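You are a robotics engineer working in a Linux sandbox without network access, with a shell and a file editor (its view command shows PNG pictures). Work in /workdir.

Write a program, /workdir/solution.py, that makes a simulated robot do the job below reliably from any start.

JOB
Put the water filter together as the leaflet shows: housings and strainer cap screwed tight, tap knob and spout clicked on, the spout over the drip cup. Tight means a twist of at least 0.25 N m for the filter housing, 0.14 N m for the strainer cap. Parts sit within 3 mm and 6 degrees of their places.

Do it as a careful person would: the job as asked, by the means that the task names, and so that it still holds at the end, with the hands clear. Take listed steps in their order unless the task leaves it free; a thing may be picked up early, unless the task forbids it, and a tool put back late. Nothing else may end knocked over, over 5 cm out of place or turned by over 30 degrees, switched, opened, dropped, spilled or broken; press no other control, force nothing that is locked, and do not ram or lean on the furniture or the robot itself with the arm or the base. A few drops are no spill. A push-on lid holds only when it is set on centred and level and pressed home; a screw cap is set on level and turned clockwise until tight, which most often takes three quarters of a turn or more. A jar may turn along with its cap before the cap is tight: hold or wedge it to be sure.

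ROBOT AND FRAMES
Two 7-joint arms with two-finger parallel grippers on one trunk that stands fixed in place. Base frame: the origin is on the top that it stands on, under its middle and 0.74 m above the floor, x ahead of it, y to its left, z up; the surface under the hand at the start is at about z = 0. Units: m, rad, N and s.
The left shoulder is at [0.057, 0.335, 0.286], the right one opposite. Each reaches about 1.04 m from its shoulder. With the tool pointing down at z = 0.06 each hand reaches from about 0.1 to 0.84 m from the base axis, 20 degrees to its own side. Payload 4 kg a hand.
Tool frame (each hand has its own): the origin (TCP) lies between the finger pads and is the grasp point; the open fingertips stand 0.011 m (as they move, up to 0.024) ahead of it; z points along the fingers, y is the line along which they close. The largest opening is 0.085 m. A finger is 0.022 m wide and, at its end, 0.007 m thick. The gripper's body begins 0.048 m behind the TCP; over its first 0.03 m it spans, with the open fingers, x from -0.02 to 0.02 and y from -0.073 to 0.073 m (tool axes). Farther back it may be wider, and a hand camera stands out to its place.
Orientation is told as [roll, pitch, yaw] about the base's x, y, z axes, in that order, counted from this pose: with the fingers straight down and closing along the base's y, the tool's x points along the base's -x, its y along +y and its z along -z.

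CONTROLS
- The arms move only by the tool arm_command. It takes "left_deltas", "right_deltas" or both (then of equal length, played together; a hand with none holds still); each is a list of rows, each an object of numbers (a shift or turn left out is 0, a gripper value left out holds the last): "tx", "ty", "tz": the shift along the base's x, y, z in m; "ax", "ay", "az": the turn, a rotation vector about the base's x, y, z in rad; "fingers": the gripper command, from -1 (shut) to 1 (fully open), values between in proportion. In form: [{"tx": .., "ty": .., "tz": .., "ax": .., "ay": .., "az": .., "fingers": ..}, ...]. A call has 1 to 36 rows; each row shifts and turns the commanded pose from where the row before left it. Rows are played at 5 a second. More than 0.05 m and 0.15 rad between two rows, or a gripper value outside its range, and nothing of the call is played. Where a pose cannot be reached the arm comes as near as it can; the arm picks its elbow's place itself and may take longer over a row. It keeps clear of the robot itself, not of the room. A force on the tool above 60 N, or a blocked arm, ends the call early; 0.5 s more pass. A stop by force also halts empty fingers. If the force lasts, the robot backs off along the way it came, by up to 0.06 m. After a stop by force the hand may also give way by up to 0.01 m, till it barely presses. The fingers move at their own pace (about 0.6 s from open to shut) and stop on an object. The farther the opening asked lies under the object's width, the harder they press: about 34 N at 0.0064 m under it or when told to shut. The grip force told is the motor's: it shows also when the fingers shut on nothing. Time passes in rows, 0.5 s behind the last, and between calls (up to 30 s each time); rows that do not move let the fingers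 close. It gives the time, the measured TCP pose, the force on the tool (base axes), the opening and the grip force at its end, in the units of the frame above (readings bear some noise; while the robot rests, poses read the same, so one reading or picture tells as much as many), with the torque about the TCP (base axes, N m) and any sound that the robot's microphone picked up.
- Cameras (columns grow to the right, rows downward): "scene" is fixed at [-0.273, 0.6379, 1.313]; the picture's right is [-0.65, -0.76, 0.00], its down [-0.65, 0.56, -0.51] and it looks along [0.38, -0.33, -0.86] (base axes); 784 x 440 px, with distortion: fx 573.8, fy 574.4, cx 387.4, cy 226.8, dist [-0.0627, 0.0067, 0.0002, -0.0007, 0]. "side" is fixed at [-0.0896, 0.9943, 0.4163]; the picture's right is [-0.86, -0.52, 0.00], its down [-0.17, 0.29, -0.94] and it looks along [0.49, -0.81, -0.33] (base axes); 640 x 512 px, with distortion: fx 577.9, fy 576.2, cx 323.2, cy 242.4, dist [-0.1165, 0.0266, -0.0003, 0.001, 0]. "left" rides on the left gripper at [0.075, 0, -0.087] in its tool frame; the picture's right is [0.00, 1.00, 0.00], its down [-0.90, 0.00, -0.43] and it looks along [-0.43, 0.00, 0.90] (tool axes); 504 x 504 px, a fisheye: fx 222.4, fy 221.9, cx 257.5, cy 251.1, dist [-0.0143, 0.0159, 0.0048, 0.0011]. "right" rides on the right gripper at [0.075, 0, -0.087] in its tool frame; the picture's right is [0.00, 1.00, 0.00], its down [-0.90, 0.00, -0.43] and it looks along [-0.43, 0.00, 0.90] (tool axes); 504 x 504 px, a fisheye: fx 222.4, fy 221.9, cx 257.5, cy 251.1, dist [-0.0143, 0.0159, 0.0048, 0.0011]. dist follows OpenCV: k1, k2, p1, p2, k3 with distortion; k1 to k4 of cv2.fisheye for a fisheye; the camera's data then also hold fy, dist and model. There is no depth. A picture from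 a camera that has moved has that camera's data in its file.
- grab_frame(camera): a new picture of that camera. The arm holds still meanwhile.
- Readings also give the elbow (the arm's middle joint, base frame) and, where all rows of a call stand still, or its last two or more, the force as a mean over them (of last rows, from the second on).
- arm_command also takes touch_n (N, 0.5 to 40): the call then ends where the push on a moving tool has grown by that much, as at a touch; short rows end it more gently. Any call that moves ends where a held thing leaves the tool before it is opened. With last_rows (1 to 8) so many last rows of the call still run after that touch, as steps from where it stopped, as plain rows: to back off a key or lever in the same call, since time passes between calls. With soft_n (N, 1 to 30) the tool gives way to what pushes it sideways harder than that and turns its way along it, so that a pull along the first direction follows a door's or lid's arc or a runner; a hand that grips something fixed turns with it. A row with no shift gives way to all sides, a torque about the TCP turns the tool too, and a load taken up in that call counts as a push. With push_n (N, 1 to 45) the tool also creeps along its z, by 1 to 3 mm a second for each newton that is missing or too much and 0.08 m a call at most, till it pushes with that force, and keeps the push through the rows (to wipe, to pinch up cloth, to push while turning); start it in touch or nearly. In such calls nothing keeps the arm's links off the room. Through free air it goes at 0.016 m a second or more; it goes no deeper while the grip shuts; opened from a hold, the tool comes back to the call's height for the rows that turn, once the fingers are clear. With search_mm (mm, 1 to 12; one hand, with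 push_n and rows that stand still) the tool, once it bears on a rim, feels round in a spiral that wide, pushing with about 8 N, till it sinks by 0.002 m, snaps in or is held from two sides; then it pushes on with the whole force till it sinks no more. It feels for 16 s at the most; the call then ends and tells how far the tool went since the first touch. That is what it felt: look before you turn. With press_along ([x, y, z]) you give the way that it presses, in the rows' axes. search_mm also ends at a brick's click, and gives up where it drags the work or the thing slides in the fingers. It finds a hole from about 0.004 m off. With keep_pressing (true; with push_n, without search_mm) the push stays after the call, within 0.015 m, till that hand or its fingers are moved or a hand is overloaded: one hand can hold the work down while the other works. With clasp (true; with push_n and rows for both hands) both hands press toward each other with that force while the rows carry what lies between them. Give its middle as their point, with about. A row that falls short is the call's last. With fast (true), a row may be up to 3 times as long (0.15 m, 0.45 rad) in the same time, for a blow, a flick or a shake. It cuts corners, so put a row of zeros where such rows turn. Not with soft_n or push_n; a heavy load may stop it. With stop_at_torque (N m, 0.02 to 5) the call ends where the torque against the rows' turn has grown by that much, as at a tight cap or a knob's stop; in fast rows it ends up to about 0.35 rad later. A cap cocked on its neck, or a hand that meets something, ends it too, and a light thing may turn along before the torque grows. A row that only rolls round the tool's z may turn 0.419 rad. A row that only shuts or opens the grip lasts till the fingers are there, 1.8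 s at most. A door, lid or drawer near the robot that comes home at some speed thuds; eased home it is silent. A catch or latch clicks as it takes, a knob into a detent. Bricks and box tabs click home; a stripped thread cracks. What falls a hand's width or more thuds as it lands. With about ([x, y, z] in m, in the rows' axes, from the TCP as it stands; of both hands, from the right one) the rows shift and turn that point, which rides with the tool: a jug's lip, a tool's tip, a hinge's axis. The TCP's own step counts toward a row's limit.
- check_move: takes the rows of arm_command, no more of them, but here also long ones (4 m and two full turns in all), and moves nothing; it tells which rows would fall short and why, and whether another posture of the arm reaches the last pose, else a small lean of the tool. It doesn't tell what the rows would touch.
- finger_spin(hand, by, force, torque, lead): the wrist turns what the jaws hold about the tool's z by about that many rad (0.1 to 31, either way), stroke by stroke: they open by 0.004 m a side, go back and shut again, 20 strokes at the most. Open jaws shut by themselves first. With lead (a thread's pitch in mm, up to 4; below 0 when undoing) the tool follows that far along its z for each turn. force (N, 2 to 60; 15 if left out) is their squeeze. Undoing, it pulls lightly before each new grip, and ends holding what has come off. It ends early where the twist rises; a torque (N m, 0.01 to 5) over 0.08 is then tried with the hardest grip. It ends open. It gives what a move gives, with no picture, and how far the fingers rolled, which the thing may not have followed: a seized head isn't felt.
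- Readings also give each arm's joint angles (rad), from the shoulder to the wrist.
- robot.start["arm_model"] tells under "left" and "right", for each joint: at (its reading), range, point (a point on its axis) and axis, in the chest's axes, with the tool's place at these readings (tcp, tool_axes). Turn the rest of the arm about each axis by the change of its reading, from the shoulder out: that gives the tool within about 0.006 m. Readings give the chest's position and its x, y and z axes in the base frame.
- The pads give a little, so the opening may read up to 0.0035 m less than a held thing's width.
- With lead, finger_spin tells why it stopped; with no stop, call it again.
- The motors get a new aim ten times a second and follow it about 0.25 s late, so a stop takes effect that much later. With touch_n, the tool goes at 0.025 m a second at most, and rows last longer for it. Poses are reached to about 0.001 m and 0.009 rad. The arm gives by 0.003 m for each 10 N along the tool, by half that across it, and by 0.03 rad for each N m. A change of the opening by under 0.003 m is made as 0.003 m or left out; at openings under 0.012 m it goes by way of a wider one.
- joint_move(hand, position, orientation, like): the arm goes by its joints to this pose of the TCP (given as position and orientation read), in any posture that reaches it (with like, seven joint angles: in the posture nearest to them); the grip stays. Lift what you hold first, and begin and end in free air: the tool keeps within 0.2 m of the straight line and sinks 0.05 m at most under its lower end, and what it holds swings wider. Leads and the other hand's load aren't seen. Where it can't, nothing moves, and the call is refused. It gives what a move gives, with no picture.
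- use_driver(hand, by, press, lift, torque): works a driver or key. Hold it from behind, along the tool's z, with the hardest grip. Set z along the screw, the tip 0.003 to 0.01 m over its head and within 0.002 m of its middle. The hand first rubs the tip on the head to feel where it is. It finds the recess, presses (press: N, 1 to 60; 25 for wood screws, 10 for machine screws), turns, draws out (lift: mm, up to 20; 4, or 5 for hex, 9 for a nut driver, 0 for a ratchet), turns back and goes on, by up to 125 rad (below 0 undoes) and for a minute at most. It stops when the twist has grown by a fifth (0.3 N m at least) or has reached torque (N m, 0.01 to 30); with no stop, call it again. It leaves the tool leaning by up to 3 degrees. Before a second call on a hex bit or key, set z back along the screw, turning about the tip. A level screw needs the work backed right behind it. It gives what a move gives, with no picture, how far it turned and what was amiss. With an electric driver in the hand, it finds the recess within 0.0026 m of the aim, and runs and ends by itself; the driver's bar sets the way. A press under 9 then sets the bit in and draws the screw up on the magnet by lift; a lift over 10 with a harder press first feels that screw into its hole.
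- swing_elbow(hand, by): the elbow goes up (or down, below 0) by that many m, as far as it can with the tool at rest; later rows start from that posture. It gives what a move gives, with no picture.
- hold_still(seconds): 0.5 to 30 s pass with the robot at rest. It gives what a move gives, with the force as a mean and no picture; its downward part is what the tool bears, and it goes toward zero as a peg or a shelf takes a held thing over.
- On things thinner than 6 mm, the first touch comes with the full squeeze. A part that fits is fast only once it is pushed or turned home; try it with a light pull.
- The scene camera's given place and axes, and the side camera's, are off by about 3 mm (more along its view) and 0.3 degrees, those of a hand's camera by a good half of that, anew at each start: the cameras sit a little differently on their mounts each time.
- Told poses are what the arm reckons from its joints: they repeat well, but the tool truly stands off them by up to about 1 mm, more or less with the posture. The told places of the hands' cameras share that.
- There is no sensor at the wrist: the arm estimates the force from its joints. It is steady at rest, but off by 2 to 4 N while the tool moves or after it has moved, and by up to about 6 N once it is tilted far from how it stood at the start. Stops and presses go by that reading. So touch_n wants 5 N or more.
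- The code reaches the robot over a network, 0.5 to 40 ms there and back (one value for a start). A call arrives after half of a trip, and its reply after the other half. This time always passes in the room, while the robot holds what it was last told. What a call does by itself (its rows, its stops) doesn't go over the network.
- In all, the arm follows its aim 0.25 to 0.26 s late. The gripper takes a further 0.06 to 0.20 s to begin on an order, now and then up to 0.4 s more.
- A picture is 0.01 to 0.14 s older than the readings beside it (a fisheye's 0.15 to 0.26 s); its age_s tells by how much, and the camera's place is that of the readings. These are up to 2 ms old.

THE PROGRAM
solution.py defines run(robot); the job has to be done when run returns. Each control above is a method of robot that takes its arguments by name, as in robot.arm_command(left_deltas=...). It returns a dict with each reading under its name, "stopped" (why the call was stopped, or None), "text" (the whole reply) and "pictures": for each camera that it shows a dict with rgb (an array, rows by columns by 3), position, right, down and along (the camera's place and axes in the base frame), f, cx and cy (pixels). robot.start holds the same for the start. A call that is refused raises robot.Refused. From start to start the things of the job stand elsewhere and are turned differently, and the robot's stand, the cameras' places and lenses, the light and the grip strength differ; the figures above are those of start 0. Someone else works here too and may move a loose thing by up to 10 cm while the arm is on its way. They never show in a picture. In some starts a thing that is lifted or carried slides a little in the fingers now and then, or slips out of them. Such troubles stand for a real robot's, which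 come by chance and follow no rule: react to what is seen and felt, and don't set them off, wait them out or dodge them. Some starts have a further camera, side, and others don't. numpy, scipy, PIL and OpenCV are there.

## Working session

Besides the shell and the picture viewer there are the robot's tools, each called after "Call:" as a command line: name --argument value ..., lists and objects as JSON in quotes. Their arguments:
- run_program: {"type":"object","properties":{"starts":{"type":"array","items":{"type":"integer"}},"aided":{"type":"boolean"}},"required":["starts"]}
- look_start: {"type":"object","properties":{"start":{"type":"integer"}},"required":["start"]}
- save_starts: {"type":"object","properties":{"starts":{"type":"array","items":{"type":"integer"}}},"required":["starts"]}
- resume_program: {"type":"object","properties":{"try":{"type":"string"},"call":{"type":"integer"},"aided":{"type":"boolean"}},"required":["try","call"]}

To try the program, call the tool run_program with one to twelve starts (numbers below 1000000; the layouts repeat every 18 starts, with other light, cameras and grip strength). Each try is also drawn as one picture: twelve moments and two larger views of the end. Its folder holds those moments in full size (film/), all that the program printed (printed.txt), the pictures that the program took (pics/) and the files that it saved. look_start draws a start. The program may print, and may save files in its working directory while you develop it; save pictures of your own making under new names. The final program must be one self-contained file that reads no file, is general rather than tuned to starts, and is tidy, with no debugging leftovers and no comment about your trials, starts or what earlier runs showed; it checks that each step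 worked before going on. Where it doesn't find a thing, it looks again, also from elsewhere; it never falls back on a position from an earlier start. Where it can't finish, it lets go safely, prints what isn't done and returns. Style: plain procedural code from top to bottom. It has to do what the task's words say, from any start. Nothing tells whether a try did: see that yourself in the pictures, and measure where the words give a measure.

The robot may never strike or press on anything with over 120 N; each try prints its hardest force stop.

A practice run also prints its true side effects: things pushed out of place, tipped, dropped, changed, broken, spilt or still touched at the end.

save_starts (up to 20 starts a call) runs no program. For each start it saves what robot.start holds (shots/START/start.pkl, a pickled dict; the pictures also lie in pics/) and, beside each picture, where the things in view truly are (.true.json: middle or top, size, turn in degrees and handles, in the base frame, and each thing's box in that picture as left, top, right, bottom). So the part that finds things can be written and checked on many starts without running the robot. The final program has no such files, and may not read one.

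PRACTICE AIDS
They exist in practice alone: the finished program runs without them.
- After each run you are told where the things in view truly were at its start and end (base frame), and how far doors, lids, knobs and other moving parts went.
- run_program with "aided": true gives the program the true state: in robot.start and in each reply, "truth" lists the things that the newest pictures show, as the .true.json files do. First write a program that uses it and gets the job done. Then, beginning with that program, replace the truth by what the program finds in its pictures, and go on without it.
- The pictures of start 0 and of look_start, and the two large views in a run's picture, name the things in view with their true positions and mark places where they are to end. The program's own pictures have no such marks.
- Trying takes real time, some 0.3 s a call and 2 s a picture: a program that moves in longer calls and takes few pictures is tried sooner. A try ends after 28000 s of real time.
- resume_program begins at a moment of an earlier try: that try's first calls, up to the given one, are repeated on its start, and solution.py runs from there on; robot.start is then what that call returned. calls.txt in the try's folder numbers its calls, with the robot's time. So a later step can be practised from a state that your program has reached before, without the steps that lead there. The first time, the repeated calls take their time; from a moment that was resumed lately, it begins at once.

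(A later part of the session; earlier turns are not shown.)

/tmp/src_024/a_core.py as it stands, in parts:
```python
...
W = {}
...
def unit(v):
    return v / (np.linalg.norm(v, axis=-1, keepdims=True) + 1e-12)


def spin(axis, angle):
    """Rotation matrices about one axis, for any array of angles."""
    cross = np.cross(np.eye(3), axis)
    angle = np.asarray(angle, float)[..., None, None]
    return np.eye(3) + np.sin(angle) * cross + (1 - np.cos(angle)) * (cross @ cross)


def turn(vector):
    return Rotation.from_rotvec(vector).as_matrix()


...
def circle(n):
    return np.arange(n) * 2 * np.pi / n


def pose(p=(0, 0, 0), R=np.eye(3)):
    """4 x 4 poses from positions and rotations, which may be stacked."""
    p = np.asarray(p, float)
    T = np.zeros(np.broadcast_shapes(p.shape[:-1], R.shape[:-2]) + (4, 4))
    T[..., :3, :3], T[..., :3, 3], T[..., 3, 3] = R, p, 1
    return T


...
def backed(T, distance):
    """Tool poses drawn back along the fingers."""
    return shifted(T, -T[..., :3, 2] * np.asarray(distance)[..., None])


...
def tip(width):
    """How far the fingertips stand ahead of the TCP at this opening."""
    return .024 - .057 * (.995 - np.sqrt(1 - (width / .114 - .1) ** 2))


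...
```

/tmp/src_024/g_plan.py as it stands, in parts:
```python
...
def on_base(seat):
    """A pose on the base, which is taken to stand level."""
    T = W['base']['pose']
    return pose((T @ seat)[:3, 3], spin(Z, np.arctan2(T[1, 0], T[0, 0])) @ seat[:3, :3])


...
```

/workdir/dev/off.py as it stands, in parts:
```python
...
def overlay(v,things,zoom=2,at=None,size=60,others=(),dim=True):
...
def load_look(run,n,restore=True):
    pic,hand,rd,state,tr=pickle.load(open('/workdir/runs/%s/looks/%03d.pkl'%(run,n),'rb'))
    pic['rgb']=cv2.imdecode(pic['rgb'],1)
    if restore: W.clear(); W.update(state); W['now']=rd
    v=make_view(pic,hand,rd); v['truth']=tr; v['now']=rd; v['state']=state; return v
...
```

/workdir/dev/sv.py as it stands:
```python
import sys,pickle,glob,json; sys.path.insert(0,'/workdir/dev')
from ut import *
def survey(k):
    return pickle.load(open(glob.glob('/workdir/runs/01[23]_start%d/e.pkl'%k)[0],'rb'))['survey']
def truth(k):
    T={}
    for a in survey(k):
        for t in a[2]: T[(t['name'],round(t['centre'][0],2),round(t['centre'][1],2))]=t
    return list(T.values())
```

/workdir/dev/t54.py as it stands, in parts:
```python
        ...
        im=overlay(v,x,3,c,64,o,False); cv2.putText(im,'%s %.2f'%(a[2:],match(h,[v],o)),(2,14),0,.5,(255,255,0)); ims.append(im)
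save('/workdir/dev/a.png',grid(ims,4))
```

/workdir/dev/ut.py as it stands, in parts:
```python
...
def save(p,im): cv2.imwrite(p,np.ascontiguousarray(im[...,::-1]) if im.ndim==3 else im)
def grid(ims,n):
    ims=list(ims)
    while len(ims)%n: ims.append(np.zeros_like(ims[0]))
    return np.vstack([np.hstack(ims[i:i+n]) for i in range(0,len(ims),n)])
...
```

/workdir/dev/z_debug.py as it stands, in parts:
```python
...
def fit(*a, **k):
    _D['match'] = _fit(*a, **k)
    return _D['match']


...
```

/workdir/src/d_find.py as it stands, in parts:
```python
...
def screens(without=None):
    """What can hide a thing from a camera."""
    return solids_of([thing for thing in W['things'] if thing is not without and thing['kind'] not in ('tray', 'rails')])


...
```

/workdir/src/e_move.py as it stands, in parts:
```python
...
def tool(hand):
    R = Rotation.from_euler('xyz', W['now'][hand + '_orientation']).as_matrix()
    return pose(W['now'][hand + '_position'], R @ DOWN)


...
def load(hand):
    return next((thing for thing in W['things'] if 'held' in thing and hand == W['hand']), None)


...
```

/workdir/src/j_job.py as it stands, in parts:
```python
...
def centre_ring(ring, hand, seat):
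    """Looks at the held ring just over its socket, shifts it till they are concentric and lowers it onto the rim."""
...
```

Call:
run_program --starts '[36,37,39,40,41,42,43,44,45,46,47,49]' --aided true

```text
start 36: the program ran to its end; ended at 582 s after 303 calls; force stops 0; side effects: none; picture: runs/026_start36/film.png
truly, at the start (base frame, m): water filter base middle [0.334, 0.061, 0.029], turned -79.0 degrees; sealing ring middle [0.25, 0.46, 0.015], turned -90.0 degrees; sediment cartridge middle [0.382, 0.346, 0.052], turned -55.0 degrees; sealing ring middle [0.25, 0.372, 0.015], turned -90.0 degrees; carbon cartridge middle [0.413, -0.25, 0.052], turned 2.0 degrees; sealing ring middle [0.228, -0.208, 0.015], turned -85.0 degrees; mineral cartridge middle [0.4, 0.455, 0.052], turned -56.0 degrees; mesh strainer middle [0.392, 0.526, 0.016], turned -93.0 degrees; drip cup middle [0.55, -0.222, 0.012], turned 90.0 degrees; filter housing middle [0.586, 0.382, 0.027], turned -34.0 degrees; filter housing middle [0.138, 0.477, 0.027], turned -111.0 degrees; filter housing middle [0.383, -0.453, 0.027], turned -33.0 degrees; strainer cap middle [0.179, 0.16, 0.015], turned 72.0 degrees; spout middle [0.389, -0.31, 0.071], turned -85.0 degrees; tap knob middle [0.366, -0.262, 0.015], turned 9.0 degrees; water filter leaflet middle [0.603, 0.064, 0.133], turned -89.0 degrees
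truly, at the end (base frame, m): water filter base middle [0.334, 0.061, 0.029], turned -79.0 degrees; sealing ring middle [0.374, 0.029, 0.039], turned 77.0 degrees; sediment cartridge middle [0.382, 0.346, 0.052], turned -55.0 degrees; sealing ring middle [0.347, 0.186, 0.039], turned -14.0 degrees; carbon cartridge middle [0.412, -0.25, 0.052], turned 2.0 degrees; sealing ring middle [0.36, 0.107, 0.039], turned -94.0 degrees; mineral cartridge middle [0.4, 0.455, 0.052], turned -56.0 degrees; mesh strainer middle [0.392, 0.526, 0.016], turned -93.0 degrees; drip cup middle [0.55, -0.222, 0.012], turned 90.0 degrees; filter housing middle [0.586, 0.382, 0.027], turned -34.0 degrees; filter housing middle [0.138, 0.477, 0.027], turned -111.0 degrees; filter housing middle [0.383, -0.453, 0.027], turned -33.0 degrees; strainer cap middle [0.179, 0.16, 0.015], turned 72.0 degrees; spout middle [0.363, -0.069, 0.104], turned -75.0 degrees; tap knob middle [0.365, -0.262, 0.015], turned 9.0 degrees
The water filter is put together.
sim 582 s, cpu 47 s, 174 MB, 303 calls

start 37: the program ran to its end; ended at 510 s after 276 calls; force stops 0; side effects: none; picture: runs/026_start37/film.png
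truly, at the start (base frame, m): water filter base middle [0.35, 0.067, 0.029], turned -92.0 degrees; sealing ring middle [0.248, 0.452, 0.015], turned -93.0 degrees; sediment cartridge middle [0.312, 0.388, 0.052], turned 48.0 degrees; sealing ring middle [0.243, 0.365, 0.015], turned -93.0 degrees; carbon cartridge middle [0.286, -0.382, 0.052], turned 104.0 degrees; sealing ring middle [0.257, -0.239, 0.015], turned -89.0 degrees; mineral cartridge middle [0.19, 0.547, 0.048], turned 38.0 degrees; mesh strainer middle [0.172, 0.455, 0.008], turned -114.0 degrees; drip cup middle [0.176, -0.005, 0.012], turned -17.0 degrees; filter housing middle [0.295, 0.579, 0.027], turned 141.0 degrees; filter housing middle [0.579, 0.353, 0.027], turned 75.0 degrees; filter housing middle [0.153, -0.177, 0.027], turned -89.0 degrees; strainer cap middle [0.176, 0.138, 0.015], turned -67.0 degrees; spout middle [0.411, -0.351, 0.071], turned -89.0 degrees; tap knob middle [0.328, -0.282, 0.015], turned 17.0 degrees; water filter leaflet middle [0.592, 0.06, 0.133], turned -90.0 degrees
truly, at the end (base frame, m): water filter base middle [0.35, 0.067, 0.029], turned -92.0 degrees; sealing ring middle [0.381, 0.026, 0.039], turned 64.0 degrees; sediment cartridge middle [0.311, 0.388, 0.052], turned 48.0 degrees; sealing ring middle [0.387, 0.184, 0.039], turned -31.0 degrees; carbon cartridge middle [0.286, -0.382, 0.052], turned 104.0 degrees; sealing ring middle [0.386, 0.106, 0.039], turned -29.0 degrees; mineral cartridge middle [0.19, 0.547, 0.048], turned 38.0 degrees; mesh strainer middle [0.172, 0.455, 0.008], turned -114.0 degrees; drip cup middle [0.176, -0.005, 0.012], turned -17.0 degrees; filter housing middle [0.295, 0.579, 0.027], turned 141.0 degrees; filter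 housing middle [0.579, 0.353, 0.027], turned 75.0 degrees; filter housing middle [0.153, -0.177, 0.027], turned -89.0 degrees; strainer cap middle [0.176, 0.138, 0.015], turned -67.0 degrees; spout middle [0.351, -0.061, 0.104], turned -94.0 degrees; tap knob middle [0.329, -0.282, 0.015], turned 17.0 degrees
The water filter is put together.
sim 510 s, cpu 47 s, 173 MB, 276 calls

start 39: the program ran to its end; ended at 438 s after 243 calls; force stops 0; side effects: none; picture: runs/026_start39/film.png
truly, at the start (base frame, m): water filter base middle [0.343, -0.148, 0.029], turned -87.0 degrees; sealing ring middle [0.242, 0.25, 0.015], turned -88.0 degrees; sediment cartridge middle [0.343, 0.197, 0.052], turned -175.0 degrees; sealing ring middle [0.245, 0.162, 0.015], turned -88.0 degrees; carbon cartridge middle [0.202, -0.227, 0.048], turned -155.0 degrees; sealing ring middle [0.25, -0.415, 0.015], turned -90.0 degrees; mineral cartridge middle [0.174, -0.12, 0.048], turned -4.0 degrees; mesh strainer middle [0.454, 0.096, 0.02], turned -42.0 degrees; drip cup middle [0.299, -0.541, 0.016], turned -115.0 degrees; filter housing middle [0.211, 0.367, 0.027], turned -34.0 degrees; filter housing middle [0.384, 0.37, 0.027], turned -1.0 degrees; filter housing middle [0.31, -0.665, 0.027], turned -14.0 degrees; strainer cap middle [0.406, 0.257, 0.019], turned -25.0 degrees; spout middle [0.403, -0.53, 0.071], turned -90.0 degrees; tap knob middle [0.371, -0.467, 0.015], turned 4.0 degrees; water filter leaflet middle [0.603, -0.087, 0.133], turned -89.0 degrees
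truly, at the end (base frame, m): water filter base middle [0.343, -0.148, 0.029], turned -87.0 degrees; sealing ring middle [0.372, -0.028, 0.039], turned 153.0 degrees; sediment cartridge middle [0.343, 0.197, 0.052], turned -175.0 degrees; sealing ring middle [0.379, -0.187, 0.039], turned -160.0 degrees; carbon cartridge middle [0.202, -0.227, 0.048], turned -155.0 degrees; sealing ring middle [0.375, -0.106, 0.039], turned -111.0 degrees; mineral cartridge middle [0.174, -0.12, 0.048], turned -4.0 degrees; mesh strainer middle [0.454, 0.096, 0.02], turned -42.0 degrees; drip cup middle [0.299, -0.541, 0.016], turned -115.0 degrees; filter housing middle [0.211, 0.367, 0.027], turned -34.0 degrees; filter housing middle [0.384, 0.37, 0.027], turned -1.0 degrees; filter housing middle [0.31, -0.665, 0.027], turned -14.0 degrees; strainer cap middle [0.406, 0.257, 0.019], turned -25.0 degrees; spout middle [0.355, -0.279, 0.104], turned -86.0 degrees; tap knob middle [0.371, -0.467, 0.015], turned 4.0 degrees
The water filter is put together.
sim 438 s, cpu 44 s, 172 MB, 243 calls

start 40: the program ran to its end; ended at 445 s after 248 calls; force stops 0; side effects: none; picture: runs/026_start40/film.png
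truly, at the start (base frame, m): water filter base middle [0.287, -0.172, 0.029], turned -88.0 degrees; sealing ring middle [0.193, 0.248, 0.015], turned -91.0 degrees; sediment cartridge middle [0.284, 0.172, 0.052], turned -91.0 degrees; sealing ring middle [0.191, 0.16, 0.015], turned -91.0 degrees; carbon cartridge middle [0.213, -0.635, 0.052], turned 150.0 degrees; sealing ring middle [0.175, -0.502, 0.015], turned -87.0 degrees; mineral cartridge middle [0.108, -0.032, 0.048], turned 41.0 degrees; mesh strainer middle [0.521, 0.227, 0.016], turned 33.0 degrees; drip cup middle [0.557, -0.558, 0.012], turned 136.0 degrees; filter housing middle [0.282, 0.347, 0.027], turned 170.0 degrees; filter housing middle [0.323, 0.256, 0.031], turned 152.0 degrees; filter housing middle [0.357, -0.541, 0.031], turned -171.0 degrees; strainer cap middle [0.162, -0.123, 0.015], turned 49.0 degrees; spout middle [0.334, -0.608, 0.071], turned -87.0 degrees; tap knob middle [0.263, -0.508, 0.015], turned -161.0 degrees; water filter leaflet middle [0.516, -0.204, 0.133], turned -89.0 degrees
truly, at the end (base frame, m): water filter base middle [0.287, -0.172, 0.029], turned -88.0 degrees; sealing ring middle [0.318, -0.051, 0.039], turned 178.0 degrees; sediment cartridge middle [0.284, 0.172, 0.052], turned -91.0 degrees; sealing ring middle [0.319, -0.13, 0.039], turned -51.0 degrees; carbon cartridge middle [0.213, -0.635, 0.052], turned 150.0 degrees; sealing ring middle [0.322, -0.212, 0.039], turned -45.0 degrees; mineral cartridge middle [0.108, -0.032, 0.048], turned 41.0 degrees; mesh strainer middle [0.521, 0.227, 0.016], turned 33.0 degrees; drip cup middle [0.557, -0.558, 0.012], turned 136.0 degrees; filter housing middle [0.282, 0.347, 0.027], turned 170.0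 degrees; filter housing middle [0.323, 0.256, 0.031], turned -2.0 degrees; filter housing middle [0.357, -0.541, 0.031], turned -171.0 degrees; strainer cap middle [0.162, -0.123, 0.015], turned 49.0 degrees; spout middle [0.295, -0.301, 0.104], turned -89.0 degrees; tap knob middle [0.263, -0.508, 0.015], turned -161.0 degrees
The water filter is put together.
sim 445 s, cpu 43 s, 174 MB, 248 calls

start 41: the program ran to its end; ended at 543 s after 301 calls; force stops 0; side effects: none; picture: runs/026_start41/film.png
truly, at the start (base frame, m): water filter base middle [0.342, -0.14, 0.029], turned -90.0 degrees; sealing ring middle [0.25, 0.26, 0.015], turned -90.0 degrees; sediment cartridge middle [0.354, 0.216, 0.052], turned 34.0 degrees; sealing ring middle [0.25, 0.172, 0.015], turned -90.0 degrees; carbon cartridge middle [0.187, -0.337, 0.048], turned -14.0 degrees; sealing ring middle [0.258, -0.449, 0.015], turned -91.0 degrees; mineral cartridge middle [0.087, 0.029, 0.048], turned 20.0 degrees; mesh strainer middle [0.552, 0.222, 0.016], turned 22.0 degrees; drip cup middle [0.166, -0.228, 0.012], turned -89.0 degrees; filter housing middle [0.156, -0.06, 0.027], turned 177.0 degrees; filter housing middle [0.406, 0.225, 0.031], turned -143.0 degrees; filter housing middle [0.438, -0.48, 0.031], turned -177.0 degrees; strainer cap middle [0.451, 0.131, 0.019], turned 32.0 degrees; spout middle [0.409, -0.567, 0.071], turned -91.0 degrees; tap knob middle [0.361, -0.505, 0.015], turned -114.0 degrees; water filter leaflet middle [0.595, -0.13, 0.133], turned -91.0 degrees
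truly, at the end (base frame, m): water filter base middle [0.342, -0.14, 0.029], turned -90.0 degrees; sealing ring middle [0.376, -0.098, 0.039], turned -89.0 degrees; sediment cartridge middle [0.354, 0.216, 0.052], turned 34.0 degrees; sealing ring middle [0.376, -0.021, 0.039], turned 34.0 degrees; carbon cartridge middle [0.187, -0.337, 0.048], turned -14.0 degrees; sealing ring middle [0.377, -0.181, 0.039], turned -78.0 degrees; mineral cartridge middle [0.087, 0.029, 0.048], turned 20.0 degrees; mesh strainer middle [0.552, 0.222, 0.016], turned 22.0 degrees; drip cup middle [0.166, -0.228, 0.012], turned -89.0 degrees; filter housing middle [0.156, -0.06, 0.027], turned 177.0 degrees; filter housing middle [0.406, 0.225, 0.031], turned -143.0 degrees; filter housing middle [0.438, -0.48, 0.031], turned -177.0 degrees; strainer cap middle [0.451, 0.131, 0.019], turned 32.0 degrees; spout middle [0.347, -0.27, 0.104], turned -90.0 degrees; tap knob middle [0.361, -0.505, 0.015], turned -114.0 degrees
The water filter is put together.
sim 543 s, cpu 51 s, 175 MB, 301 calls

start 42: the program ran to its end; ended at 802 s after 388 calls; force stops 0; side effects: none; picture: runs/026_start42/film.png
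truly, at the start (base frame, m): water filter base middle [0.295, -0.163, 0.029], turned 178.0 degrees; sealing ring middle [0.25, 0.26, 0.015], turned -90.0 degrees; sediment cartridge middle [0.319, 0.213, 0.052], turned 40.0 degrees; sealing ring middle [0.25, 0.172, 0.015], turned -90.0 degrees; carbon cartridge middle [0.267, -0.495, 0.052], turned 45.0 degrees; sealing ring middle [0.25, -0.415, 0.015], turned -90.0 degrees; mineral cartridge middle [0.43, 0.12, 0.052], turned 162.0 degrees; mesh strainer middle [0.392, -0.021, 0.016], turned -121.0 degrees; drip cup middle [0.556, -0.521, 0.012], turned 163.0 degrees; filter housing middle [0.408, 0.373, 0.027], turned 172.0 degrees; filter housing middle [0.302, 0.0, 0.027], turned 125.0 degrees; filter housing middle [0.383, -0.67, 0.027], turned 39.0 degrees; strainer cap middle [0.3, 0.376, 0.015], turned 3.0 degrees; spout middle [0.403, -0.53, 0.071], turned -90.0 degrees; tap knob middle [0.336, -0.418, 0.015], turned 12.0 degrees; water filter leaflet middle [0.592, -0.14, 0.133], turned -90.0 degrees
truly, at the end (base frame, m): water filter base middle [0.295, -0.163, 0.029], turned 178.0 degrees; sealing ring middle [0.352, -0.193, 0.05], turned 145.0 degrees; sediment cartridge middle [0.319, 0.213, 0.052], turned 40.0 degrees; sealing ring middle [0.413, -0.203, 0.039], turned -156.0 degrees; carbon cartridge middle [0.267, -0.495, 0.052], turned 45.0 degrees; sealing ring middle [0.251, -0.414, 0.015], turned -85.0 degrees; mineral cartridge middle [0.43, 0.12, 0.052], turned 162.0 degrees; mesh strainer middle [0.392, -0.021, 0.016], turned -121.0 degrees; drip cup middle [0.556, -0.521, 0.012], turned 163.0 degrees; filter housing middle [0.408, 0.373, 0.027], turned 172.0 degrees; filter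 housing middle [0.302, 0.0, 0.027], turned 125.0 degrees; filter housing middle [0.383, -0.67, 0.027], turned 39.0 degrees; strainer cap middle [0.3, 0.376, 0.015], turned 3.0 degrees; spout middle [0.403, -0.53, 0.071], turned -90.0 degrees; tap knob middle [0.336, -0.418, 0.015], turned 12.0 degrees
debug time limit
sim 802 s, cpu 71 s, 176 MB, 389 calls

start 43: the program ran to its end; ended at 678 s after 366 calls; force stops 0; side effects: none; picture: runs/026_start43/film.png
truly, at the start (base frame, m): water filter base middle [0.289, -0.021, 0.029], turned 90.0 degrees; sealing ring middle [0.25, 0.36, 0.015], turned -90.0 degrees; sediment cartridge middle [0.331, 0.316, 0.052], turned -77.0 degrees; sealing ring middle [0.25, 0.272, 0.015], turned -90.0 degrees; carbon cartridge middle [0.222, -0.431, 0.052], turned 64.0 degrees; sealing ring middle [0.246, -0.308, 0.015], turned -89.0 degrees; mineral cartridge middle [0.443, 0.084, 0.048], turned 4.0 degrees; mesh strainer middle [0.472, 0.455, 0.016], turned -25.0 degrees; drip cup middle [0.319, -0.502, 0.012], turned 93.0 degrees; filter housing middle [0.076, 0.152, 0.027], turned 64.0 degrees; filter housing middle [0.405, 0.264, 0.031], turned 2.0 degrees; filter housing middle [0.333, -0.303, 0.031], turned -102.0 degrees; strainer cap middle [0.376, 0.479, 0.015], turned 58.0 degrees; spout middle [0.401, -0.419, 0.071], turned -89.0 degrees; tap knob middle [0.289, -0.422, 0.015], turned 147.0 degrees; water filter leaflet middle [0.604, -0.071, 0.133], turned -89.0 degrees
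truly, at the end (base frame, m): water filter base middle [0.289, -0.021, 0.029], turned 90.0 degrees; sealing ring middle [0.256, 0.02, 0.039], turned 170.0 degrees; sediment cartridge middle [0.331, 0.316, 0.052], turned -77.0 degrees; sealing ring middle [0.257, -0.141, 0.049], turned 142.0 degrees; carbon cartridge middle [0.222, -0.431, 0.052], turned 64.0 degrees; sealing ring middle [0.256, -0.06, 0.039], turned -8.0 degrees; mineral cartridge middle [0.443, 0.084, 0.048], turned 4.0 degrees; mesh strainer middle [0.472, 0.455, 0.016], turned -25.0 degrees; drip cup middle [0.319, -0.502, 0.012], turned 93.0 degrees; filter housing middle [0.076, 0.152, 0.027], turned 64.0 degrees; filter housing middle [0.405, 0.264, 0.031], turned -91.0 degrees; filter housing middle [0.333, -0.303, 0.031], turned -102.0 degrees; strainer cap middle [0.376, 0.479, 0.015], turned 58.0 degrees; spout middle [0.284, 0.11, 0.104], turned 91.0 degrees; tap knob middle [0.289, -0.422, 0.015], turned 147.0 degrees
The water filter is put together.
sim 678 s, cpu 57 s, 176 MB, 366 calls

start 44: the program ran to its end; ended at 484 s after 266 calls; force stops 0; side effects: none; picture: runs/026_start44/film.png
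truly, at the start (base frame, m): water filter base middle [0.352, -0.013, 0.029], turned -91.0 degrees; sealing ring middle [0.25, 0.36, 0.015], turned -90.0 degrees; sediment cartridge middle [0.348, 0.297, 0.052], turned -104.0 degrees; sealing ring middle [0.25, 0.272, 0.015], turned -90.0 degrees; carbon cartridge middle [0.548, -0.328, 0.048], turned -166.0 degrees; sealing ring middle [0.25, -0.315, 0.015], turned -90.0 degrees; mineral cartridge middle [0.603, 0.309, 0.048], turned 40.0 degrees; mesh strainer middle [0.297, 0.201, 0.02], turned 171.0 degrees; drip cup middle [0.149, -0.263, 0.012], turned 48.0 degrees; filter housing middle [0.424, 0.292, 0.031], turned -178.0 degrees; filter housing middle [0.397, 0.433, 0.027], turned 0.0 degrees; filter housing middle [0.409, -0.394, 0.031], turned -88.0 degrees; strainer cap middle [0.2, -0.11, 0.015], turned 86.0 degrees; spout middle [0.403, -0.43, 0.071], turned -90.0 degrees; tap knob middle [0.342, -0.332, 0.015], turned -74.0 degrees; water filter leaflet middle [0.6, -0.041, 0.133], turned -89.0 degrees
truly, at the end (base frame, m): water filter base middle [0.352, -0.013, 0.029], turned -91.0 degrees; sealing ring middle [0.384, -0.053, 0.039], turned 169.0 degrees; sediment cartridge middle [0.348, 0.297, 0.052], turned -104.0 degrees; sealing ring middle [0.388, 0.105, 0.039], turned -57.0 degrees; carbon cartridge middle [0.548, -0.328, 0.048], turned -166.0 degrees; sealing ring middle [0.386, 0.026, 0.039], turned -111.0 degrees; mineral cartridge middle [0.603, 0.309, 0.048], turned 40.0 degrees; mesh strainer middle [0.297, 0.201, 0.02], turned 171.0 degrees; drip cup middle [0.149, -0.263, 0.012], turned 48.0 degrees; filter housing middle [0.424, 0.292, 0.031], turned -178.0 degrees;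 filter housing middle [0.397, 0.433, 0.027], turned 0.0 degrees; filter housing middle [0.409, -0.395, 0.031], turned -88.0 degrees; strainer cap middle [0.2, -0.11, 0.015], turned 86.0 degrees; spout middle [0.354, -0.143, 0.104], turned -90.0 degrees; tap knob middle [0.342, -0.332, 0.015], turned -74.0 degrees
The water filter is put together.
sim 484 s, cpu 47 s, 177 MB, 266 calls

start 45: the program ran to its end; ended at 585 s after 304 calls; force stops 0; side effects: none; picture: runs/026_start45/film.png
truly, at the start (base frame, m): water filter base middle [0.337, -0.166, 0.029], turned 91.0 degrees; sealing ring middle [0.25, 0.26, 0.015], turned -90.0 degrees; sediment cartridge middle [0.327, 0.168, 0.052], turned 170.0 degrees; sealing ring middle [0.25, 0.172, 0.015], turned -90.0 degrees; carbon cartridge middle [0.176, -0.253, 0.048], turned -171.0 degrees; sealing ring middle [0.25, -0.415, 0.015], turned -90.0 degrees; mineral cartridge middle [0.502, 0.229, 0.048], turned 78.0 degrees; mesh strainer middle [0.342, 0.039, 0.016], turned 174.0 degrees; drip cup middle [0.236, -0.495, 0.016], turned 31.0 degrees; filter housing middle [0.373, 0.372, 0.027], turned -167.0 degrees; filter housing middle [0.146, 0.026, 0.027], turned 112.0 degrees; filter housing middle [0.521, -0.643, 0.027], turned -56.0 degrees; strainer cap middle [0.173, -0.159, 0.015], turned -117.0 degrees; spout middle [0.403, -0.53, 0.071], turned -90.0 degrees; tap knob middle [0.342, -0.47, 0.015], turned -90.0 degrees; cartridge tray middle [0.342, 0.19, 0.006], turned -90.0 degrees
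truly, at the end (base frame, m): water filter base middle [0.337, -0.166, 0.029], turned 91.0 degrees; sealing ring middle [0.302, -0.206, 0.039], turned -30.0 degrees; sediment cartridge middle [0.327, 0.168, 0.052], turned 170.0 degrees; sealing ring middle [0.305, -0.287, 0.039], turned -178.0 degrees; carbon cartridge middle [0.176, -0.253, 0.048], turned -171.0 degrees; sealing ring middle [0.302, -0.127, 0.039], turned -16.0 degrees; mineral cartridge middle [0.502, 0.229, 0.048], turned 78.0 degrees; mesh strainer middle [0.342, 0.039, 0.016], turned 174.0 degrees; drip cup middle [0.236, -0.495, 0.016], turned 31.0 degrees; filter housing middle [0.373, 0.372, 0.027], turned -167.0 degrees; filter housing middle [0.146, 0.026, 0.027], turned 112.0 degrees; filter housing middle [0.521, -0.643, 0.027], turned -56.0 degrees; strainer cap middle [0.173, -0.159, 0.015], turned -117.0 degrees; spout middle [0.331, -0.037, 0.104], turned 90.0 degrees; tap knob middle [0.342, -0.47, 0.015], turned -90.0 degrees
The water filter is put together.
sim 585 s, cpu 48 s, 176 MB, 304 calls

start 46: the program ran to its end; ended at 553 s after 303 calls; force stops 0; side effects: none; picture: runs/026_start46/film.png
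truly, at the start (base frame, m): water filter base middle [0.29, -0.172, 0.029], turned 174.0 degrees; sealing ring middle [0.25, 0.26, 0.015], turned -90.0 degrees; sediment cartridge middle [0.342, 0.185, 0.052], turned -90.0 degrees; sealing ring middle [0.25, 0.172, 0.015], turned -90.0 degrees; carbon cartridge middle [0.276, -0.371, 0.048], turned 97.0 degrees; sealing ring middle [0.199, -0.46, 0.015], turned -80.0 degrees; mineral cartridge middle [0.256, -0.002, 0.048], turned 8.0 degrees; mesh strainer middle [0.29, 0.339, 0.016], turned 178.0 degrees; drip cup middle [0.348, -0.323, 0.012], turned 170.0 degrees; filter housing middle [0.452, 0.157, 0.031], turned -87.0 degrees; filter housing middle [0.356, 0.001, 0.027], turned 61.0 degrees; filter housing middle [0.406, -0.465, 0.031], turned 16.0 degrees; strainer cap middle [0.56, 0.302, 0.015], turned 148.0 degrees; spout middle [0.368, -0.548, 0.071], turned -80.0 degrees; tap knob middle [0.321, -0.47, 0.015], turned -123.0 degrees; water filter leaflet middle [0.589, -0.156, 0.133], turned -87.0 degrees
truly, at the end (base frame, m): water filter base middle [0.29, -0.172, 0.029], turned 174.0 degrees; sealing ring middle [0.327, -0.21, 0.039], turned 101.0 degrees; sediment cartridge middle [0.342, 0.185, 0.052], turned -90.0 degrees; sealing ring middle [0.405, -0.219, 0.039], turned -96.0 degrees; carbon cartridge middle [0.276, -0.371, 0.048], turned 97.0 degrees; sealing ring middle [0.247, -0.202, 0.039], turned -6.0 degrees; mineral cartridge middle [0.256, -0.002, 0.048], turned 8.0 degrees; mesh strainer middle [0.29, 0.339, 0.016], turned 178.0 degrees; drip cup middle [0.348, -0.323, 0.012], turned 170.0 degrees; filter housing middle [0.457, 0.157, 0.031], turned 3.0 degrees; filter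 housing middle [0.356, 0.001, 0.027], turned 61.0 degrees; filter housing middle [0.406, -0.465, 0.031], turned 16.0 degrees; strainer cap middle [0.56, 0.302, 0.015], turned 148.0 degrees; spout middle [0.159, -0.162, 0.104], turned 175.0 degrees; tap knob middle [0.321, -0.47, 0.015], turned -123.0 degrees
The water filter is put together.
sim 553 s, cpu 45 s, 176 MB, 303 calls

start 47: the program ran to its end; ended at 688 s after 381 calls; force stops 0; side effects: none; picture: runs/026_start47/film.png
truly, at the start (base frame, m): water filter base middle [0.335, -0.141, 0.029], turned -88.0 degrees; sealing ring middle [0.25, 0.26, 0.015], turned -90.0 degrees; sediment cartridge middle [0.334, 0.237, 0.052], turned 71.0 degrees; sealing ring middle [0.25, 0.172, 0.015], turned -90.0 degrees; carbon cartridge middle [0.538, -0.541, 0.048], turned -123.0 degrees; sealing ring middle [0.25, -0.415, 0.015], turned -90.0 degrees; mineral cartridge middle [0.412, 0.129, 0.052], turned -48.0 degrees; mesh strainer middle [0.442, 0.194, 0.02], turned -121.0 degrees; drip cup middle [0.11, -0.535, 0.012], turned 131.0 degrees; filter housing middle [0.59, 0.192, 0.027], turned 37.0 degrees; filter housing middle [0.423, 0.253, 0.031], turned -98.0 degrees; filter housing middle [0.159, -0.223, 0.027], turned -39.0 degrees; strainer cap middle [0.306, 0.386, 0.015], turned -47.0 degrees; spout middle [0.403, -0.53, 0.071], turned -90.0 degrees; tap knob middle [0.365, -0.473, 0.015], turned -81.0 degrees; water filter leaflet middle [0.601, -0.159, 0.133], turned -89.0 degrees
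truly, at the end (base frame, m): water filter base middle [0.335, -0.141, 0.029], turned -88.0 degrees; sealing ring middle [0.37, -0.18, 0.039], turned 152.0 degrees; sediment cartridge middle [0.334, 0.237, 0.052], turned 71.0 degrees; sealing ring middle [0.365, -0.019, 0.039], turned -53.0 degrees; carbon cartridge middle [0.538, -0.541, 0.048], turned -123.0 degrees; sealing ring middle [0.367, -0.1, 0.039], turned -119.0 degrees; mineral cartridge middle [0.412, 0.129, 0.052], turned -48.0 degrees; mesh strainer middle [0.442, 0.194, 0.02], turned -121.0 degrees; drip cup middle [0.11, -0.535, 0.012], turned 131.0 degrees; filter housing middle [0.59, 0.192, 0.027], turned 37.0 degrees; filter housing middle [0.423, 0.253, 0.031], turned -98.0 degrees; filter housing middle [0.159, -0.223, 0.027], turned -39.0 degrees; strainer cap middle [0.306, 0.386, 0.015], turned -47.0 degrees; spout middle [0.344, -0.271, 0.104], turned -87.0 degrees; tap knob middle [0.365, -0.473, 0.015], turned -82.0 degrees
The water filter is put together.
sim 688 s, cpu 64 s, 187 MB, 381 calls

start 49: the program ran to its end; ended at 823 s after 416 calls; force stops 0; side effects: none; picture: runs/026_start49/film.png
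truly, at the start (base frame, m): water filter base middle [0.342, -0.174, 0.029], turned -91.0 degrees; sealing ring middle [0.22, 0.201, 0.015], turned -92.0 degrees; sediment cartridge middle [0.294, 0.094, 0.052], turned 7.0 degrees; sealing ring middle [0.218, 0.113, 0.015], turned -92.0 degrees; carbon cartridge middle [0.226, -0.584, 0.052], turned -151.0 degrees; sealing ring middle [0.25, -0.465, 0.015], turned -90.0 degrees; mineral cartridge middle [0.411, 0.145, 0.052], turned -172.0 degrees; mesh strainer middle [0.249, 0.035, 0.02], turned 19.0 degrees; drip cup middle [0.598, -0.448, 0.012], turned 55.0 degrees; filter housing middle [0.451, 0.291, 0.027], turned -11.0 degrees; filter housing middle [0.139, -0.115, 0.027], turned -4.0 degrees; filter housing middle [0.388, -0.687, 0.027], turned 164.0 degrees; strainer cap middle [0.516, 0.143, 0.015], turned 35.0 degrees; spout middle [0.403, -0.58, 0.071], turned -90.0 degrees; tap knob middle [0.285, -0.521, 0.015], turned 1.0 degrees; water filter leaflet middle [0.606, -0.186, 0.133], turned -90.0 degrees
truly, at the end (base frame, m): water filter base middle [0.342, -0.174, 0.029], turned -91.0 degrees; sealing ring middle [0.376, -0.136, 0.039], turned -148.0 degrees; sediment cartridge middle [0.294, 0.094, 0.052], turned 7.0 degrees; sealing ring middle [0.377, -0.054, 0.039], turned 150.0 degrees; carbon cartridge middle [0.226, -0.584, 0.052], turned -151.0 degrees; sealing ring middle [0.375, -0.214, 0.039], turned -64.0 degrees; mineral cartridge middle [0.41, 0.145, 0.052], turned -172.0 degrees; mesh strainer middle [0.249, 0.035, 0.02], turned 19.0 degrees; drip cup middle [0.598, -0.448, 0.012], turned 55.0 degrees; filter housing middle [0.451, 0.291, 0.027], turned -11.0 degrees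; filter housing middle [0.139, -0.115, 0.027], turned -4.0 degrees; filter housing middle [0.388, -0.687, 0.027], turned 164.0 degrees; strainer cap middle [0.516, 0.143, 0.015], turned 35.0 degrees; spout middle [0.405, -0.578, 0.027], turned -91.0 degrees; tap knob middle [0.285, -0.521, 0.015], turned 1.0 degrees; cartridge tray middle [0.31, 0.128, 0.006], turned -92.0 degrees
debug time limit
sim 823 s, cpu 121 s, 201 MB, 417 calls
```

```bash
cd /workdir; cat > dev/t59.py <<'EOF'
# centre_ring: misses per look, and the outcome
__name__='x'; exec(open('/workdir/dev/off.py').read())
import re
np.set_printoptions(precision=1,suppress=True,linewidth=200)
out=[]
for run in sorted(glob.glob('/workdir/runs/%s_start*'%sys.argv[1])):
    run=run.split('/')[-1]; L=open('/workdir/runs/%s/log.txt'%run).read()
    for m in re.finditer(r'>centre_ring ring (\w+) <\[(.*?)\].*?\n(.*?)<centre_ring.*?LOOK (\d+)',L,re.S):
        hand=m.group(1); seat=pose(np.array(m.group(2).split(),float)/1000); s=run[4:]+' '+hand[0]
        n=re.findall(r'LOOK (\d+)',m.group(3))[-1]
        v=load_look(run,int(n)); ring=load(hand); T=tool(hand); ring['pose']=T@ring['held']; dip=W.get('dip',0)
        sh=fit(ring,[v],(.002,.002,.0003,.02,.02,.02),screens(ring)); off=(ring['pose']-on_base(seat))[:3,3]
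        end=np.array(re.findall(r'-> \[(.*?)\] F',m.group(3))[-1].split(),float)/1000; off2=off+end-T[:3,3]
        tipp=backed(T,-tip(.007))[:3,3]; near=unit((tipp-ring['pose'][:3,3])*(1,1,0)); side=np.cross(Z,near)
        S=on_base(seat)[:3,3]; v1=load_look(run,int(m.group(4)))
        t1=min([t for t in v1['truth'] if t['name']=='sealing ring'],key=lambda t:np.linalg.norm(t['centre'][:2]-S[:2]))
        res='ok'
        if t1['tilt']>5:
            best=None
            for a in circle(8):
                th=dict(kind='ring',pose=pose(t1['centre'],turn(np.radians(t1['tilt'])*(spin(Z,a)@X)))); mm=fit(th,[v1],(.001,.001,.001,.05,.05,.05),[],(5,4,3,2))
                if best is None or mm>best[0]: best=(mm,th['pose'])
            nn=best[1][:3,2]*np.sign(best[1][2,2]); hi=-unit(nn*(1,1,0)); res='HUNG %d high at %.0f (m%.2f)'%(t1['tilt'],np.degrees(np.arctan2(hi@side,hi@near)),best[0])
        out.append((dip,np.hypot(*off2[:2]),'%s dip %.2f first %4.1f %4.1f last near %4.1f side %4.1f z %.1f tool %2.0f -> %s'%(s,dip,1000*off@near,1000*off@side,1000*off2@near,1000*off2@side,1000*off2[2]+38.5,np.degrees(np.arccos(-T[2,2])),res)))
for o in sorted(out): print(o[2])
EOF
python dev/t59.py 026
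```

```text
start41 r dip 0.00 first  0.3 -0.4 last near  0.1 side -0.1 z 55.0 tool  8 -> ok
start47 r dip 0.00 first  0.3 -0.4 last near -0.1 side -0.4 z 56.7 tool  3 -> ok
start39 r dip 0.00 first -0.1  0.5 last near  0.5 side -0.0 z 56.5 tool  5 -> ok
start39 l dip 0.00 first -0.4  0.1 last near -0.3 side -0.5 z 56.7 tool 10 -> ok
start46 r dip 0.00 first -0.6 -0.1 last near -0.1 side -0.6 z 54.3 tool 14 -> ok
start37 l dip 0.00 first -0.4 -0.8 last near -0.6 side -0.5 z 55.8 tool 12 -> HUNG 16 high at 20 (m0.82)
start37 r dip 0.00 first -0.4 -0.7 last near  0.6 side -0.5 z 55.1 tool  5 -> HUNG 19 high at -138 (m0.68)
start44 l dip 0.00 first  0.5  0.6 last near  0.5 side  0.6 z 56.6 tool  2 -> ok
start46 r dip 0.00 first -0.0  0.1 last near  0.7 side -0.6 z 57.0 tool  4 -> HUNG 22 high at 95 (m0.80)
start40 r dip 0.00 first  0.0 -0.4 last near -0.8 side  0.4 z 55.2 tool 10 -> ok
start45 r dip 0.00 first  0.2  0.4 last near -0.9 side -0.3 z 56.4 tool  5 -> ok
start47 l dip 0.00 first -0.7  0.5 last near  1.0 side  0.2 z 54.0 tool 23 -> HUNG 23 high at -171 (m0.63)
start36 l dip 0.00 first  0.5  0.1 last near -0.1 side  1.0 z 55.5 tool  4 -> ok
start45 l dip 0.00 first  0.2  0.4 last near  1.1 side  0.7 z 55.7 tool 11 -> ok
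start42 r dip 0.00 first  0.8  1.0 last near  1.0 side  0.9 z 60.3 tool  2 -> HUNG 27 high at 95 (m0.78)
start49 r dip 0.00 first -0.1  0.1 last near  1.3 side  0.4 z 56.1 tool  6 -> ok
start43 r dip 0.00 first  0.4 -0.8 last near  0.4 side  1.4 z 55.7 tool  5 -> ok
start45 r dip 0.00 first -0.8  0.7 last near  1.3 side -0.8 z 56.2 tool  6 -> ok
start47 r dip 0.00 first  0.3 -0.6 last near  1.7 side -0.0 z 56.8 tool  3 -> HUNG 23 high at -119 (m0.71)
start44 r dip 0.10 first -0.3 -0.1 last near -0.3 side  0.1 z 55.5 tool  6 -> ok
start44 r dip 0.10 first -0.8  0.3 last near -0.1 side  0.3 z 54.6 tool  1 -> HUNG 19 high at -77 (m0.85)
start43 l dip 0.10 first  0.3  1.2 last near  0.2 side -0.4 z 54.6 tool  0 -> ok
start46 r dip 0.10 first -0.1  0.4 last near -0.1 side  0.6 z 54.8 tool  2 -> ok
start46 l dip 0.10 first  0.6  0.4 last near  0.3 side -0.6 z 52.2 tool 19 -> HUNG 17 high at 168 (m0.67)
start41 r dip 0.10 first  0.3 -0.4 last near  0.5 side  0.6 z 52.6 tool  5 -> ok
start40 r dip 0.10 first  0.1  0.2 last near  0.6 side  0.6 z 54.4 tool  2 -> ok
start42 l dip 0.10 first  0.9 -0.4 last near -0.9 side -0.2 z 53.4 tool  8 -> HUNG 18 high at -62 (m0.84)
start41 l dip 0.10 first  0.3  0.3 last near  0.5 side  0.8 z 54.8 tool  7 -> HUNG 180 high at 62 (m0.51)
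start36 r dip 0.10 first -0.5  0.3 last near -0.6 side  0.8 z 54.6 tool  3 -> HUNG 21 high at -33 (m0.85)
start36 l dip 0.10 first  0.4 -0.3 last near -0.8 side  0.6 z 52.0 tool 10 -> ok
start40 r dip 0.10 first  0.2 -0.0 last near -0.5 side  0.9 z 54.4 tool  2 -> ok
start49 r dip 0.10 first -0.4  0.1 last near  0.7 side -0.8 z 52.3 tool  3 -> ok
start37 l dip 0.10 first  0.8  1.0 last near -1.0 side  0.6 z 54.2 tool 17 -> ok
start43 r dip 0.10 first -1.0 -1.2 last near  0.7 side  0.9 z 53.9 tool  1 -> HUNG 23 high at -138 (m0.71)
start39 l dip 0.10 first  0.4 -0.0 last near -0.6 side  1.0 z 53.9 tool  7 -> ok
start47 l dip 0.10 first  0.0  0.4 last near  1.1 side -0.5 z 54.6 tool  5 -> ok
start49 r dip 0.10 first -0.2  0.4 last near -1.4 side  0.2 z 54.3 tool  7 -> ok
```

```bash
cd /workdir; for k in 36 37 39 40 41 43 44 45 46 47 49; do echo "== $k"; grep -E "FAKE|follow_load.*spou|look_from_side|<set_down|<click_home|<pick " runs/026_start$k/log.txt | awk '/FAKE/{f=1} f' | grep -v ">look_from\|<pick True" | cut -c1-130 | head -7; done
```

```text
== 36
 413.2  FAKE SLIDE 8.0 mm 3.6 deg
 435.4   <follow_load True spou@[363. -65. 219.] err [3.3 0.3 4.5] tilt 1.7/4 m0.42 
 441.0   <look_from_side (view)  
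 442.1   <follow_load True spou@[363. -65. 217.] err [2.8 0.1 2.7] tilt 1.5/4 m0.29 
 470.3   <set_down False  
 478.6   <follow_load False spou@[362. -65. 219.] err [0.3 5.5 1.8] tilt 1.3/6 m0.28 
 484.4   <look_from_side (view)  
== 37
 430.1  FAKE SLIDE 11.0 mm -3.5 deg
 451.8   <follow_load False spou@[350. -63. 218.] err [-1.5  0.3 12.7] tilt 0.2/3 m0.16 
 457.6   <look_from_side (view)  
 458.6   <follow_load False spou@[352. -65. 200.] err [ 0.4 -1.8 -4.8] tilt 3.0/3 m0.13 
 469.5   <set_down True  
 471.2   <click_home True  
== 39
 352.7  FAKE SLIDE 7.1 mm 1.5 deg
 376.1   <follow_load True spou@[ 356. -277.  217.] err [0.8 0.8 6.4] tilt 0.3/2 m0.24 
 382.5   <look_from_side (view)  
 383.6   <follow_load False spou@[ 354. -278.  208.] err [-0.9 -0.1 -2.9] tilt 1.8/2 m0.21 
 394.8   <set_down True  
 396.6   <click_home True  
== 40
 357.9  FAKE SLIDE 4.6 mm 3.7 deg
 383.0   <follow_load True spou@[ 295. -302.  218.] err [ 1.3 -0.4  3.2] tilt 0.2/4 m0.27 
 389.6   <look_from_side (view)  
 390.7   <follow_load True spou@[ 295. -303.  219.] err [ 1.  -0.7  3.6] tilt 2.2/4 m0.26 
 402.1   <set_down True  
 403.8   <click_home True  
== 41
 462.7  FAKE SLIDE 12.5 mm -2.9 deg
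 482.3   <follow_load True spou@[ 346. -269.  218.] err [-1.6  0.1 14. ] tilt 0.4/3 m0.15 
 488.5   <look_from_side (view)  
 489.6   <follow_load False spou@[ 348. -270.  201.] err [ 0.3 -0.8 -3. ] tilt 2.1/3 m0.10 
 500.4   <set_down True  
 502.1   <click_home True  
== 43
 561.5  FAKE SLIDE 6.2 mm 4.9 deg
 584.4   <follow_load False spou@[283. 109. 218.] err [-5.1 -0.7  1.7] tilt 0.3/5 m0.36 
 588.9   <look_from_side (view)  
 590.0   <follow_load True spou@[285. 110. 219.] err [-2.6 -0.3  3.4] tilt 3.5/5 m0.35 
 617.9   <set_down False  
 625.0   <follow_load False spou@[282. 109. 201.] err [ -5.5   0.2 -15. ] tilt 3.4/3 m0.36 
 629.5   <look_from_side (view)  
== 44
 407.0  FAKE SLIDE 13.7 mm -6.6 deg
 426.3   <follow_load True spou@[ 354. -144.  218.] err [-4.5 -1.1 16.7] tilt 0.1/7 m0.14 
 432.0   <look_from_side (view)  
 433.0   <follow_load False spou@[ 360. -144.  197.] err [ 0.9 -0.7 -3.8] tilt 7.7/7 m0.10 
 443.9   <set_down True  
 445.6   <click_home True  
== 45
 506.0  FAKE SLIDE 11.8 mm 5.8 deg
 531.1   <follow_load True spou@[329. -35. 217.] err [-3.5  0.1  9.1] tilt 1.1/2 m0.44 
 536.1   <look_from_side (view)  
 537.3   <follow_load False spou@[331. -35. 207.] err [-1.9  0.1 -0.7] tilt 1.2/2 m0.30 
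 548.1   <set_down True  
 549.8   <click_home True  
== 46
 466.2  FAKE SLIDE 13.3 mm -8.1 deg
 497.8   <follow_load False spou@[ 161. -163.  218.] err [ 2.6  7.  17.2] tilt 0.1/8 m0.22 
 503.2   <look_from_side (view)  
 504.3   <follow_load False spou@[ 159. -171.  202.] err [ 1.4 -1.   1.2] tilt 8.7/8 m0.13 
 515.9   <set_down True  
 517.6   <click_home True  
== 47
 609.7  FAKE SLIDE 7.2 mm -5.8 deg
 628.7   <follow_load True spou@[ 344. -271.  218.] err [-2.9 -0.5 10.7] tilt 0.1/6 m0.21 
 635.0   <look_from_side (view)  
 636.0   <follow_load False spou@[ 348. -270.  207.] err [ 1.4  0.2 -0.4] tilt 7.1/6 m0.13 
 646.5   <set_down True  
 648.2   <click_home True  
== 49
 481.4  FAKE SLIDE 10.6 mm -9.5 deg
 798.8  <pick False  [cpu 22.8]
```

```bash
cd /workdir; cat > dev/t60.py <<'EOF'
__name__='x'; exec(open('/workdir/dev/off.py').read())
import re
ims=[]
for k,i in ((44,0),(44,1),(44,2),(46,0),(46,1),(46,2),(36,0),(36,1)):
    run='026_start%d'%k; L=open('/workdir/runs/%s/log.txt'%run).read()
    m=list(re.finditer(r'>centre_ring ring (\w+) <\[(.*?)\].*?\n(.*?)<centre_ring.*?LOOK (\d+)',L,re.S))[i]
    hand=m.group(1); n=re.findall(r'LOOK (\d+)',m.group(3))[-1]; v1=load_look(run,int(m.group(4))); v=load_look(run,int(n)); ring=load(hand); ring['pose']=tool(hand)@ring['held']
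    fit(ring,[v],(.002,.002,.0003,.02,.02,.02),screens(ring))
    t1=min([t for t in v1['truth'] if t['name']=='sealing ring'],key=lambda t:np.linalg.norm(t['centre'][:2]-ring['pose'][:2,3]))
    im=overlay(v,[ring,W['base']],3,ring['pose'][:3,3],62,[],False); cv2.putText(im,'%d/%d tilt %d'%(k,i,t1['tilt']),(2,14),0,.5,(255,255,0)); ims.append(im)
save('/workdir/dev/a.png',grid(ims,4))
EOF
python dev/t60.py
```

```text
(no output)
```

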